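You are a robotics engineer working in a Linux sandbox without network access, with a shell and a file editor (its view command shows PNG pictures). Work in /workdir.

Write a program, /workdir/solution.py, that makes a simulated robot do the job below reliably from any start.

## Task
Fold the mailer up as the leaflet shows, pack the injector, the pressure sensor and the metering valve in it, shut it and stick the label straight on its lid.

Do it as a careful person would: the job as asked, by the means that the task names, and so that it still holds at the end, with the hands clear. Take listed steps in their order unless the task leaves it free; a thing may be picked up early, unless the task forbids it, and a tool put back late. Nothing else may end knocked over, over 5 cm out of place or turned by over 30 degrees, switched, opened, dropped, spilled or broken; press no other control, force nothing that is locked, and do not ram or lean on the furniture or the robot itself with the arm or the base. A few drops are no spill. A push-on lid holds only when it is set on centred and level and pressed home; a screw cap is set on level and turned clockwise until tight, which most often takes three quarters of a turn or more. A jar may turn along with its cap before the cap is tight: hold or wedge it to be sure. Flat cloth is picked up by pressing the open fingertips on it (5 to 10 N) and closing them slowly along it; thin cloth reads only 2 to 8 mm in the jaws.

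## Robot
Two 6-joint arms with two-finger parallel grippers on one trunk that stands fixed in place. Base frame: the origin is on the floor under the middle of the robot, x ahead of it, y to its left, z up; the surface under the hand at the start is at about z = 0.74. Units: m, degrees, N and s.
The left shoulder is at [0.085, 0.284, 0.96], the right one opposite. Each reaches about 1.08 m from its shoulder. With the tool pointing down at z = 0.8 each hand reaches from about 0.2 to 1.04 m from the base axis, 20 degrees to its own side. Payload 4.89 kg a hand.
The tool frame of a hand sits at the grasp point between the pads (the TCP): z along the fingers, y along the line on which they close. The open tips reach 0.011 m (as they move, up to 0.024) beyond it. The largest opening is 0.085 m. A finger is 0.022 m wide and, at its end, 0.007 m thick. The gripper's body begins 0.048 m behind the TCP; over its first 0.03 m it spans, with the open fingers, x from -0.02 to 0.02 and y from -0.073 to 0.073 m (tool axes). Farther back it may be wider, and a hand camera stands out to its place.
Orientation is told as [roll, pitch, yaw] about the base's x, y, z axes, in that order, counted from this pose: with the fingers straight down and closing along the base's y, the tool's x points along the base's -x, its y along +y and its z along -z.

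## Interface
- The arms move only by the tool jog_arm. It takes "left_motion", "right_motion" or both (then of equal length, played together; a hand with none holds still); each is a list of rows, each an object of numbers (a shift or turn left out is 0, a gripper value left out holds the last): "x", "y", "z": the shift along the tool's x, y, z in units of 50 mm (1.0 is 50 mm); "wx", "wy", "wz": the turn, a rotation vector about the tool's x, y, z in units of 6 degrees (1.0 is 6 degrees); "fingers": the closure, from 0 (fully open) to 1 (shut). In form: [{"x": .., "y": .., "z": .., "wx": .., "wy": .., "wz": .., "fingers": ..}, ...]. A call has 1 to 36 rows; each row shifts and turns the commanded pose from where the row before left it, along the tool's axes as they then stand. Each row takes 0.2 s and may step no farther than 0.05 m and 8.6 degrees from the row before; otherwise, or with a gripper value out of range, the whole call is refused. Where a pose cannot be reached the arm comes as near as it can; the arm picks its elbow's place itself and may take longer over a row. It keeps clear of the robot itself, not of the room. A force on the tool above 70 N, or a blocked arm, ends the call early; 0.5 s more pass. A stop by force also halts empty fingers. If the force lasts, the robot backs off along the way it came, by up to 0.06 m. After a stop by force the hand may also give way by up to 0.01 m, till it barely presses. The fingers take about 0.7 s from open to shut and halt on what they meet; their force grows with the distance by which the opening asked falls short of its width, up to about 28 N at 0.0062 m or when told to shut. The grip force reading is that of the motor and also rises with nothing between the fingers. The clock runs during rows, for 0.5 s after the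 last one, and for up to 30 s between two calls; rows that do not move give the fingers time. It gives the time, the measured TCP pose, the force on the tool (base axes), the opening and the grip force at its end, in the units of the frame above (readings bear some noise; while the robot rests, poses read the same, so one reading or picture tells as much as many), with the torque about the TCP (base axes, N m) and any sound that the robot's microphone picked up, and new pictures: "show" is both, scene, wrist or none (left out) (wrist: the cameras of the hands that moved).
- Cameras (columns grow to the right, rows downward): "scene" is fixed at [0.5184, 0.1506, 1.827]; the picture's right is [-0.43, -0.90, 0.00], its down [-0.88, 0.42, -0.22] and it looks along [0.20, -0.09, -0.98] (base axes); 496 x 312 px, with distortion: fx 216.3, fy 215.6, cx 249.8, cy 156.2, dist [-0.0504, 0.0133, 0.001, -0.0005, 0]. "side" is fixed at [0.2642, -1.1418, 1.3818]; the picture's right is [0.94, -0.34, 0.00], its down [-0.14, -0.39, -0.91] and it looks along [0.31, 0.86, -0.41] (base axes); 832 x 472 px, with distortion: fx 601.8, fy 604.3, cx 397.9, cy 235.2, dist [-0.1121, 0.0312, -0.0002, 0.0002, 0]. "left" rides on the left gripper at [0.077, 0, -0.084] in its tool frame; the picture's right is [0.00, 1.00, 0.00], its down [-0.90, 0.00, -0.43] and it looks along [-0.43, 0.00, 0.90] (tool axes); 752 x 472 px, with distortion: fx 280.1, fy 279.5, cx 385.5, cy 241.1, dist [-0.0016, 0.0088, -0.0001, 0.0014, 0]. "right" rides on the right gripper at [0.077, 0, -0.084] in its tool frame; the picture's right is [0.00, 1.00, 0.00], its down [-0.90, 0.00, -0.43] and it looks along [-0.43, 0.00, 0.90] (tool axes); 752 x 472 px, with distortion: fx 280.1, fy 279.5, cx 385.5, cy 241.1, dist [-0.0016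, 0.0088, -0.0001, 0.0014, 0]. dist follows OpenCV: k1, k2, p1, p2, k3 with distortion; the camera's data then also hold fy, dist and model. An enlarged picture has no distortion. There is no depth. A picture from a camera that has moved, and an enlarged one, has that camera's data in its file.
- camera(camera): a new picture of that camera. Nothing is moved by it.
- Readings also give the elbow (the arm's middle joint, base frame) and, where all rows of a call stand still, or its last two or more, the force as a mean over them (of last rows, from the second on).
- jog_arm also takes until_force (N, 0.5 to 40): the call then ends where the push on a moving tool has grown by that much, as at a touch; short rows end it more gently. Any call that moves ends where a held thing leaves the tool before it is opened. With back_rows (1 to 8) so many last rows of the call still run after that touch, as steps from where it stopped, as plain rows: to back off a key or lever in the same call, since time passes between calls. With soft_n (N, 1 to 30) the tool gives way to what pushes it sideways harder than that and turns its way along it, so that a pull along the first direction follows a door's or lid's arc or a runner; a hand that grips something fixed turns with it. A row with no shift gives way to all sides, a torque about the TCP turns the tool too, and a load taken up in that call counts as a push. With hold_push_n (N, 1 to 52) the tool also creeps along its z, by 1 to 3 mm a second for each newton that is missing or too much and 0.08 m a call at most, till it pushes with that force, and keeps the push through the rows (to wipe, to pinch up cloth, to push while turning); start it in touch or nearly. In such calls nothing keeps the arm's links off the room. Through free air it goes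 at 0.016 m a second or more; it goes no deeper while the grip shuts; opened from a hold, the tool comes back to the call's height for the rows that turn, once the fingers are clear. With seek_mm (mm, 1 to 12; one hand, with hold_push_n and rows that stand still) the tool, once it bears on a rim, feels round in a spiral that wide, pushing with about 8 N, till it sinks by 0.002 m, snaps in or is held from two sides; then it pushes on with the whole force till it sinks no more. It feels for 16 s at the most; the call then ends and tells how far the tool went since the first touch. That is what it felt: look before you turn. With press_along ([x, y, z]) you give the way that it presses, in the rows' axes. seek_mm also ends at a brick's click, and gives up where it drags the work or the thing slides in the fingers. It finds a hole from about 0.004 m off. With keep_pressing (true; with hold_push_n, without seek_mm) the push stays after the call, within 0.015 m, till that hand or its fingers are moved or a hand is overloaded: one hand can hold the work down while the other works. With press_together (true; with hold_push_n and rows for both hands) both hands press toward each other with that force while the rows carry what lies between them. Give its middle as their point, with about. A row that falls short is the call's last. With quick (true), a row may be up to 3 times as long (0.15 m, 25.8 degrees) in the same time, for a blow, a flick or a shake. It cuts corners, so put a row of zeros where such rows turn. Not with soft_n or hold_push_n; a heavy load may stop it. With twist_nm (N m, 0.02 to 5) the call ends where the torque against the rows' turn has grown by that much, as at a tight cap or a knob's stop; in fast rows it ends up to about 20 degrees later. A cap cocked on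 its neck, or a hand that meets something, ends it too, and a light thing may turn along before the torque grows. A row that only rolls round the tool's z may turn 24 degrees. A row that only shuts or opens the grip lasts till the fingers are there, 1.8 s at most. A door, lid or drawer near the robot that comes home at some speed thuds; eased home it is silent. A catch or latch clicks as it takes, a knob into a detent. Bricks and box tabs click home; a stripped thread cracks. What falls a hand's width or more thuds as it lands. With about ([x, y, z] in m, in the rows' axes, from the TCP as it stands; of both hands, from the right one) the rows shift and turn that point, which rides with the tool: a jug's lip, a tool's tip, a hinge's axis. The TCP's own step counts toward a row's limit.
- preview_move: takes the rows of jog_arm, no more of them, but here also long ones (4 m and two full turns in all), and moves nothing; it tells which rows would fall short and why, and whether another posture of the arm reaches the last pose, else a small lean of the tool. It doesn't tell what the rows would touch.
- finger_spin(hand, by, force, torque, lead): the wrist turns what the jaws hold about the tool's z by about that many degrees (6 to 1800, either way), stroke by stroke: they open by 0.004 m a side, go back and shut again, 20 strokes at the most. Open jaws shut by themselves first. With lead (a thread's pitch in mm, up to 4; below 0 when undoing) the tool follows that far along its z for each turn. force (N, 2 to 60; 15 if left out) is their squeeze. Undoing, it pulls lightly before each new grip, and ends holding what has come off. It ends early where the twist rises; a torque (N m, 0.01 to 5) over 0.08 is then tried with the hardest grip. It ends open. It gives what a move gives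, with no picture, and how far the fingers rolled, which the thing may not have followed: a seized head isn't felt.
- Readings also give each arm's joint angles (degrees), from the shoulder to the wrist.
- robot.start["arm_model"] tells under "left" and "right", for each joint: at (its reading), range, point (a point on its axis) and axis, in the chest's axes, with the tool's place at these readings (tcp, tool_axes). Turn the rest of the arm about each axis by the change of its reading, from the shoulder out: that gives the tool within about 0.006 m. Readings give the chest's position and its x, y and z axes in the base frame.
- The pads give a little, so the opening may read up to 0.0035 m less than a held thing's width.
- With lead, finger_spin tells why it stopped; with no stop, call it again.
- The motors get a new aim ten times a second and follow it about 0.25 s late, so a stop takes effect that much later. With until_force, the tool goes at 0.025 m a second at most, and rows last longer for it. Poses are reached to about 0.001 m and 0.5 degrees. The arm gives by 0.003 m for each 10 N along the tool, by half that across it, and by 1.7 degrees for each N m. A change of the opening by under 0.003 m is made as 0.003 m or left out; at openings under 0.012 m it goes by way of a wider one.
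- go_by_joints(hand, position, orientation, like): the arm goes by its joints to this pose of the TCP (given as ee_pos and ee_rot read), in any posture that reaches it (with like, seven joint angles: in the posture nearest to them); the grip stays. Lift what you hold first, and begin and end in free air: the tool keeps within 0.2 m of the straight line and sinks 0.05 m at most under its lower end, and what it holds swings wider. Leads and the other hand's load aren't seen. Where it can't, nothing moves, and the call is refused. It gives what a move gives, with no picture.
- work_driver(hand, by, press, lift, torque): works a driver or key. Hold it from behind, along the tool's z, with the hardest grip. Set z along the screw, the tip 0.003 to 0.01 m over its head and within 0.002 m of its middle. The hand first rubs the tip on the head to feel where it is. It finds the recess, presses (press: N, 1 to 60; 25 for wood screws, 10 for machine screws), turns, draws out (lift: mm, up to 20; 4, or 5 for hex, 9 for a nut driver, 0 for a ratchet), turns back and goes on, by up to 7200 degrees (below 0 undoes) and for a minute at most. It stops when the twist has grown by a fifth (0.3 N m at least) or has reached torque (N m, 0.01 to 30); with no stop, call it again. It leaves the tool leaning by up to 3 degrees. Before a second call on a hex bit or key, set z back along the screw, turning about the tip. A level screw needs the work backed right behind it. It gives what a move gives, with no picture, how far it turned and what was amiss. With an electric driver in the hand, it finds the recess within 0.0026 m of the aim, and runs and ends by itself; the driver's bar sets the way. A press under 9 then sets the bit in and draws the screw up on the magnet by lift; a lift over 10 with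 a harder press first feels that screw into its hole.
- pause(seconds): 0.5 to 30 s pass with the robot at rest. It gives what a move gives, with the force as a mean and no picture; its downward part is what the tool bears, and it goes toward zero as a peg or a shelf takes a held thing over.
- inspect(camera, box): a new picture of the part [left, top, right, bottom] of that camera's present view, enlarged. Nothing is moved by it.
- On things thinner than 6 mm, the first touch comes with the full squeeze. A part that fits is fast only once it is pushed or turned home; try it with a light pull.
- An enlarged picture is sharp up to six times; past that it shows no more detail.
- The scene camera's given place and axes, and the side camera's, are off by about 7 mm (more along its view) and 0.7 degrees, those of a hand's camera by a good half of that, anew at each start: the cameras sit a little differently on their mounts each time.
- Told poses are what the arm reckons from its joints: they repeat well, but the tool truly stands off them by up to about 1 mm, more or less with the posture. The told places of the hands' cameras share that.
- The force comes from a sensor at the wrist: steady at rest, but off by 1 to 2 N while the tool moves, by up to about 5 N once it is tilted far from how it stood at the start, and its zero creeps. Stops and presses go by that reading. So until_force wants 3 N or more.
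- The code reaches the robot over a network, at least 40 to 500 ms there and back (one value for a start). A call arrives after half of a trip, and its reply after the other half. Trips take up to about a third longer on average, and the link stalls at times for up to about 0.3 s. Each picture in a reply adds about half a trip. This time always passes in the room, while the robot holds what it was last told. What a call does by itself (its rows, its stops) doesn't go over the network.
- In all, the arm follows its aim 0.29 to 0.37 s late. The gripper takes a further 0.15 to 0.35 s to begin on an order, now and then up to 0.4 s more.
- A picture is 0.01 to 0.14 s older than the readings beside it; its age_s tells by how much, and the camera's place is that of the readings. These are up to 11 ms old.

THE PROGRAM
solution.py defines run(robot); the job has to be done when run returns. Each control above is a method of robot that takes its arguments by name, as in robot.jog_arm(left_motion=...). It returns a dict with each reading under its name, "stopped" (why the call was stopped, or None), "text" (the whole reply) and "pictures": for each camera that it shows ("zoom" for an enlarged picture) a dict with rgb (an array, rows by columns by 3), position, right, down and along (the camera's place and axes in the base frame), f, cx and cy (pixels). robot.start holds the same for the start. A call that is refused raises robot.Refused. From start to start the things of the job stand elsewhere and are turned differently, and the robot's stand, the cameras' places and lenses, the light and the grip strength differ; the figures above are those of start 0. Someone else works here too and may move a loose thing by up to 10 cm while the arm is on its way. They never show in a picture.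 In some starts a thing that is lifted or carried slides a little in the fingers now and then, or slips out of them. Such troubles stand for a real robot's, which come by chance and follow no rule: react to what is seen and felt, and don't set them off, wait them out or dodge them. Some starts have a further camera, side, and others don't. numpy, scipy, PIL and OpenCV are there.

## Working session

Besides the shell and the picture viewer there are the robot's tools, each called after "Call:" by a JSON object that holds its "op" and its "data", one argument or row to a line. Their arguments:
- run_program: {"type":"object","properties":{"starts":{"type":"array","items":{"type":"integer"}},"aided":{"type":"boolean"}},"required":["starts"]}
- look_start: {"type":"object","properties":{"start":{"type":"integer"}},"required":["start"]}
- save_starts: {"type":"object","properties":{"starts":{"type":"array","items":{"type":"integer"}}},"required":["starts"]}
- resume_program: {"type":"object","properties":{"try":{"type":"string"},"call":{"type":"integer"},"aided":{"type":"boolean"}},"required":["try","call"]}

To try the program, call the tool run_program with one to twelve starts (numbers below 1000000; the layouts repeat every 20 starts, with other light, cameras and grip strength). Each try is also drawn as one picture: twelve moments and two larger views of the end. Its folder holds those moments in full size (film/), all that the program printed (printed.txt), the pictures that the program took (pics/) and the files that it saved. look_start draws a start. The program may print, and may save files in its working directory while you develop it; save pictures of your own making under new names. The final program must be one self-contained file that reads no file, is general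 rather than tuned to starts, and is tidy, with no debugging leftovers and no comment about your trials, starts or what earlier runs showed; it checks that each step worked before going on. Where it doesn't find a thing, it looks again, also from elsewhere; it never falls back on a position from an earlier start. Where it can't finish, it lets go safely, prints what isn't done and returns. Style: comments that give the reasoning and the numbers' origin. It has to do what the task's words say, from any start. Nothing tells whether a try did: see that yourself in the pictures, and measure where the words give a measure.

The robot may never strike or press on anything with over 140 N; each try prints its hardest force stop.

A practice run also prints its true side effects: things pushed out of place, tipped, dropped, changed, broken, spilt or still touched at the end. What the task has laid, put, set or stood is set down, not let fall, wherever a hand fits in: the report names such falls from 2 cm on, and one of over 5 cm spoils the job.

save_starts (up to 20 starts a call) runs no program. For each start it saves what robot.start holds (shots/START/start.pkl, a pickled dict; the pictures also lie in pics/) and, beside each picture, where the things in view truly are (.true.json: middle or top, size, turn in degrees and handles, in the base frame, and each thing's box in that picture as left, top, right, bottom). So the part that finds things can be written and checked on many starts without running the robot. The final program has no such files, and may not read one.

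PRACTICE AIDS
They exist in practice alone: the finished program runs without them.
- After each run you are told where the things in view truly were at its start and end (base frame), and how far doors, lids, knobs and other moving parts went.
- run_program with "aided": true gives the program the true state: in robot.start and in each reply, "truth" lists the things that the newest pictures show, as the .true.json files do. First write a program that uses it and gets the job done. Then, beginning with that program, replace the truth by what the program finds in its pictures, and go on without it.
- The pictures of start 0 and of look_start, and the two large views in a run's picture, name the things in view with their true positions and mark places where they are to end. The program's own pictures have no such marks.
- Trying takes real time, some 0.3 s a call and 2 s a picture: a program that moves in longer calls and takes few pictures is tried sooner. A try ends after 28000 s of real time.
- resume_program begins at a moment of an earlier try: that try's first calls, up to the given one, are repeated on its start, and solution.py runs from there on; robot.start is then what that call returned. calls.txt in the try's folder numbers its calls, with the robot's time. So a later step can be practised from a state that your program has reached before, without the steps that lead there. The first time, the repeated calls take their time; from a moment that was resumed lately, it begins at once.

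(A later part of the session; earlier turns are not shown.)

View /workdir/retry_3014.png

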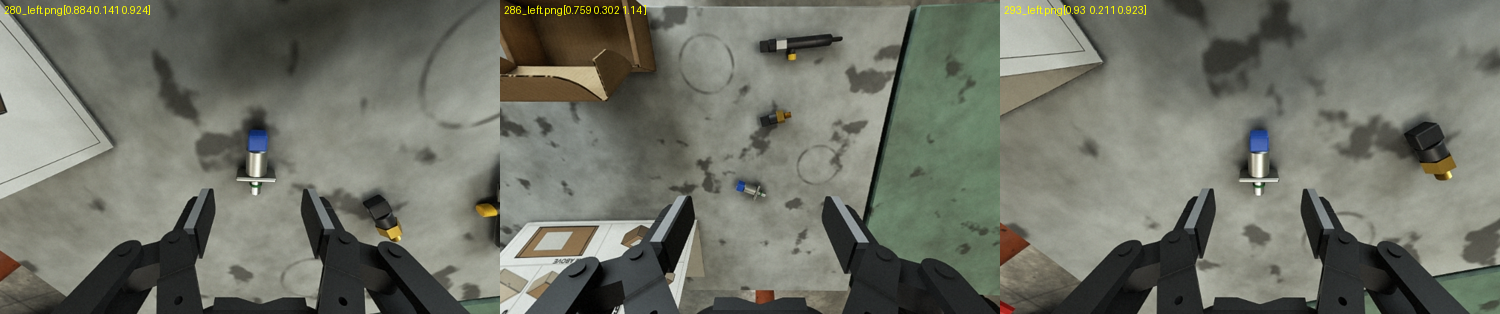

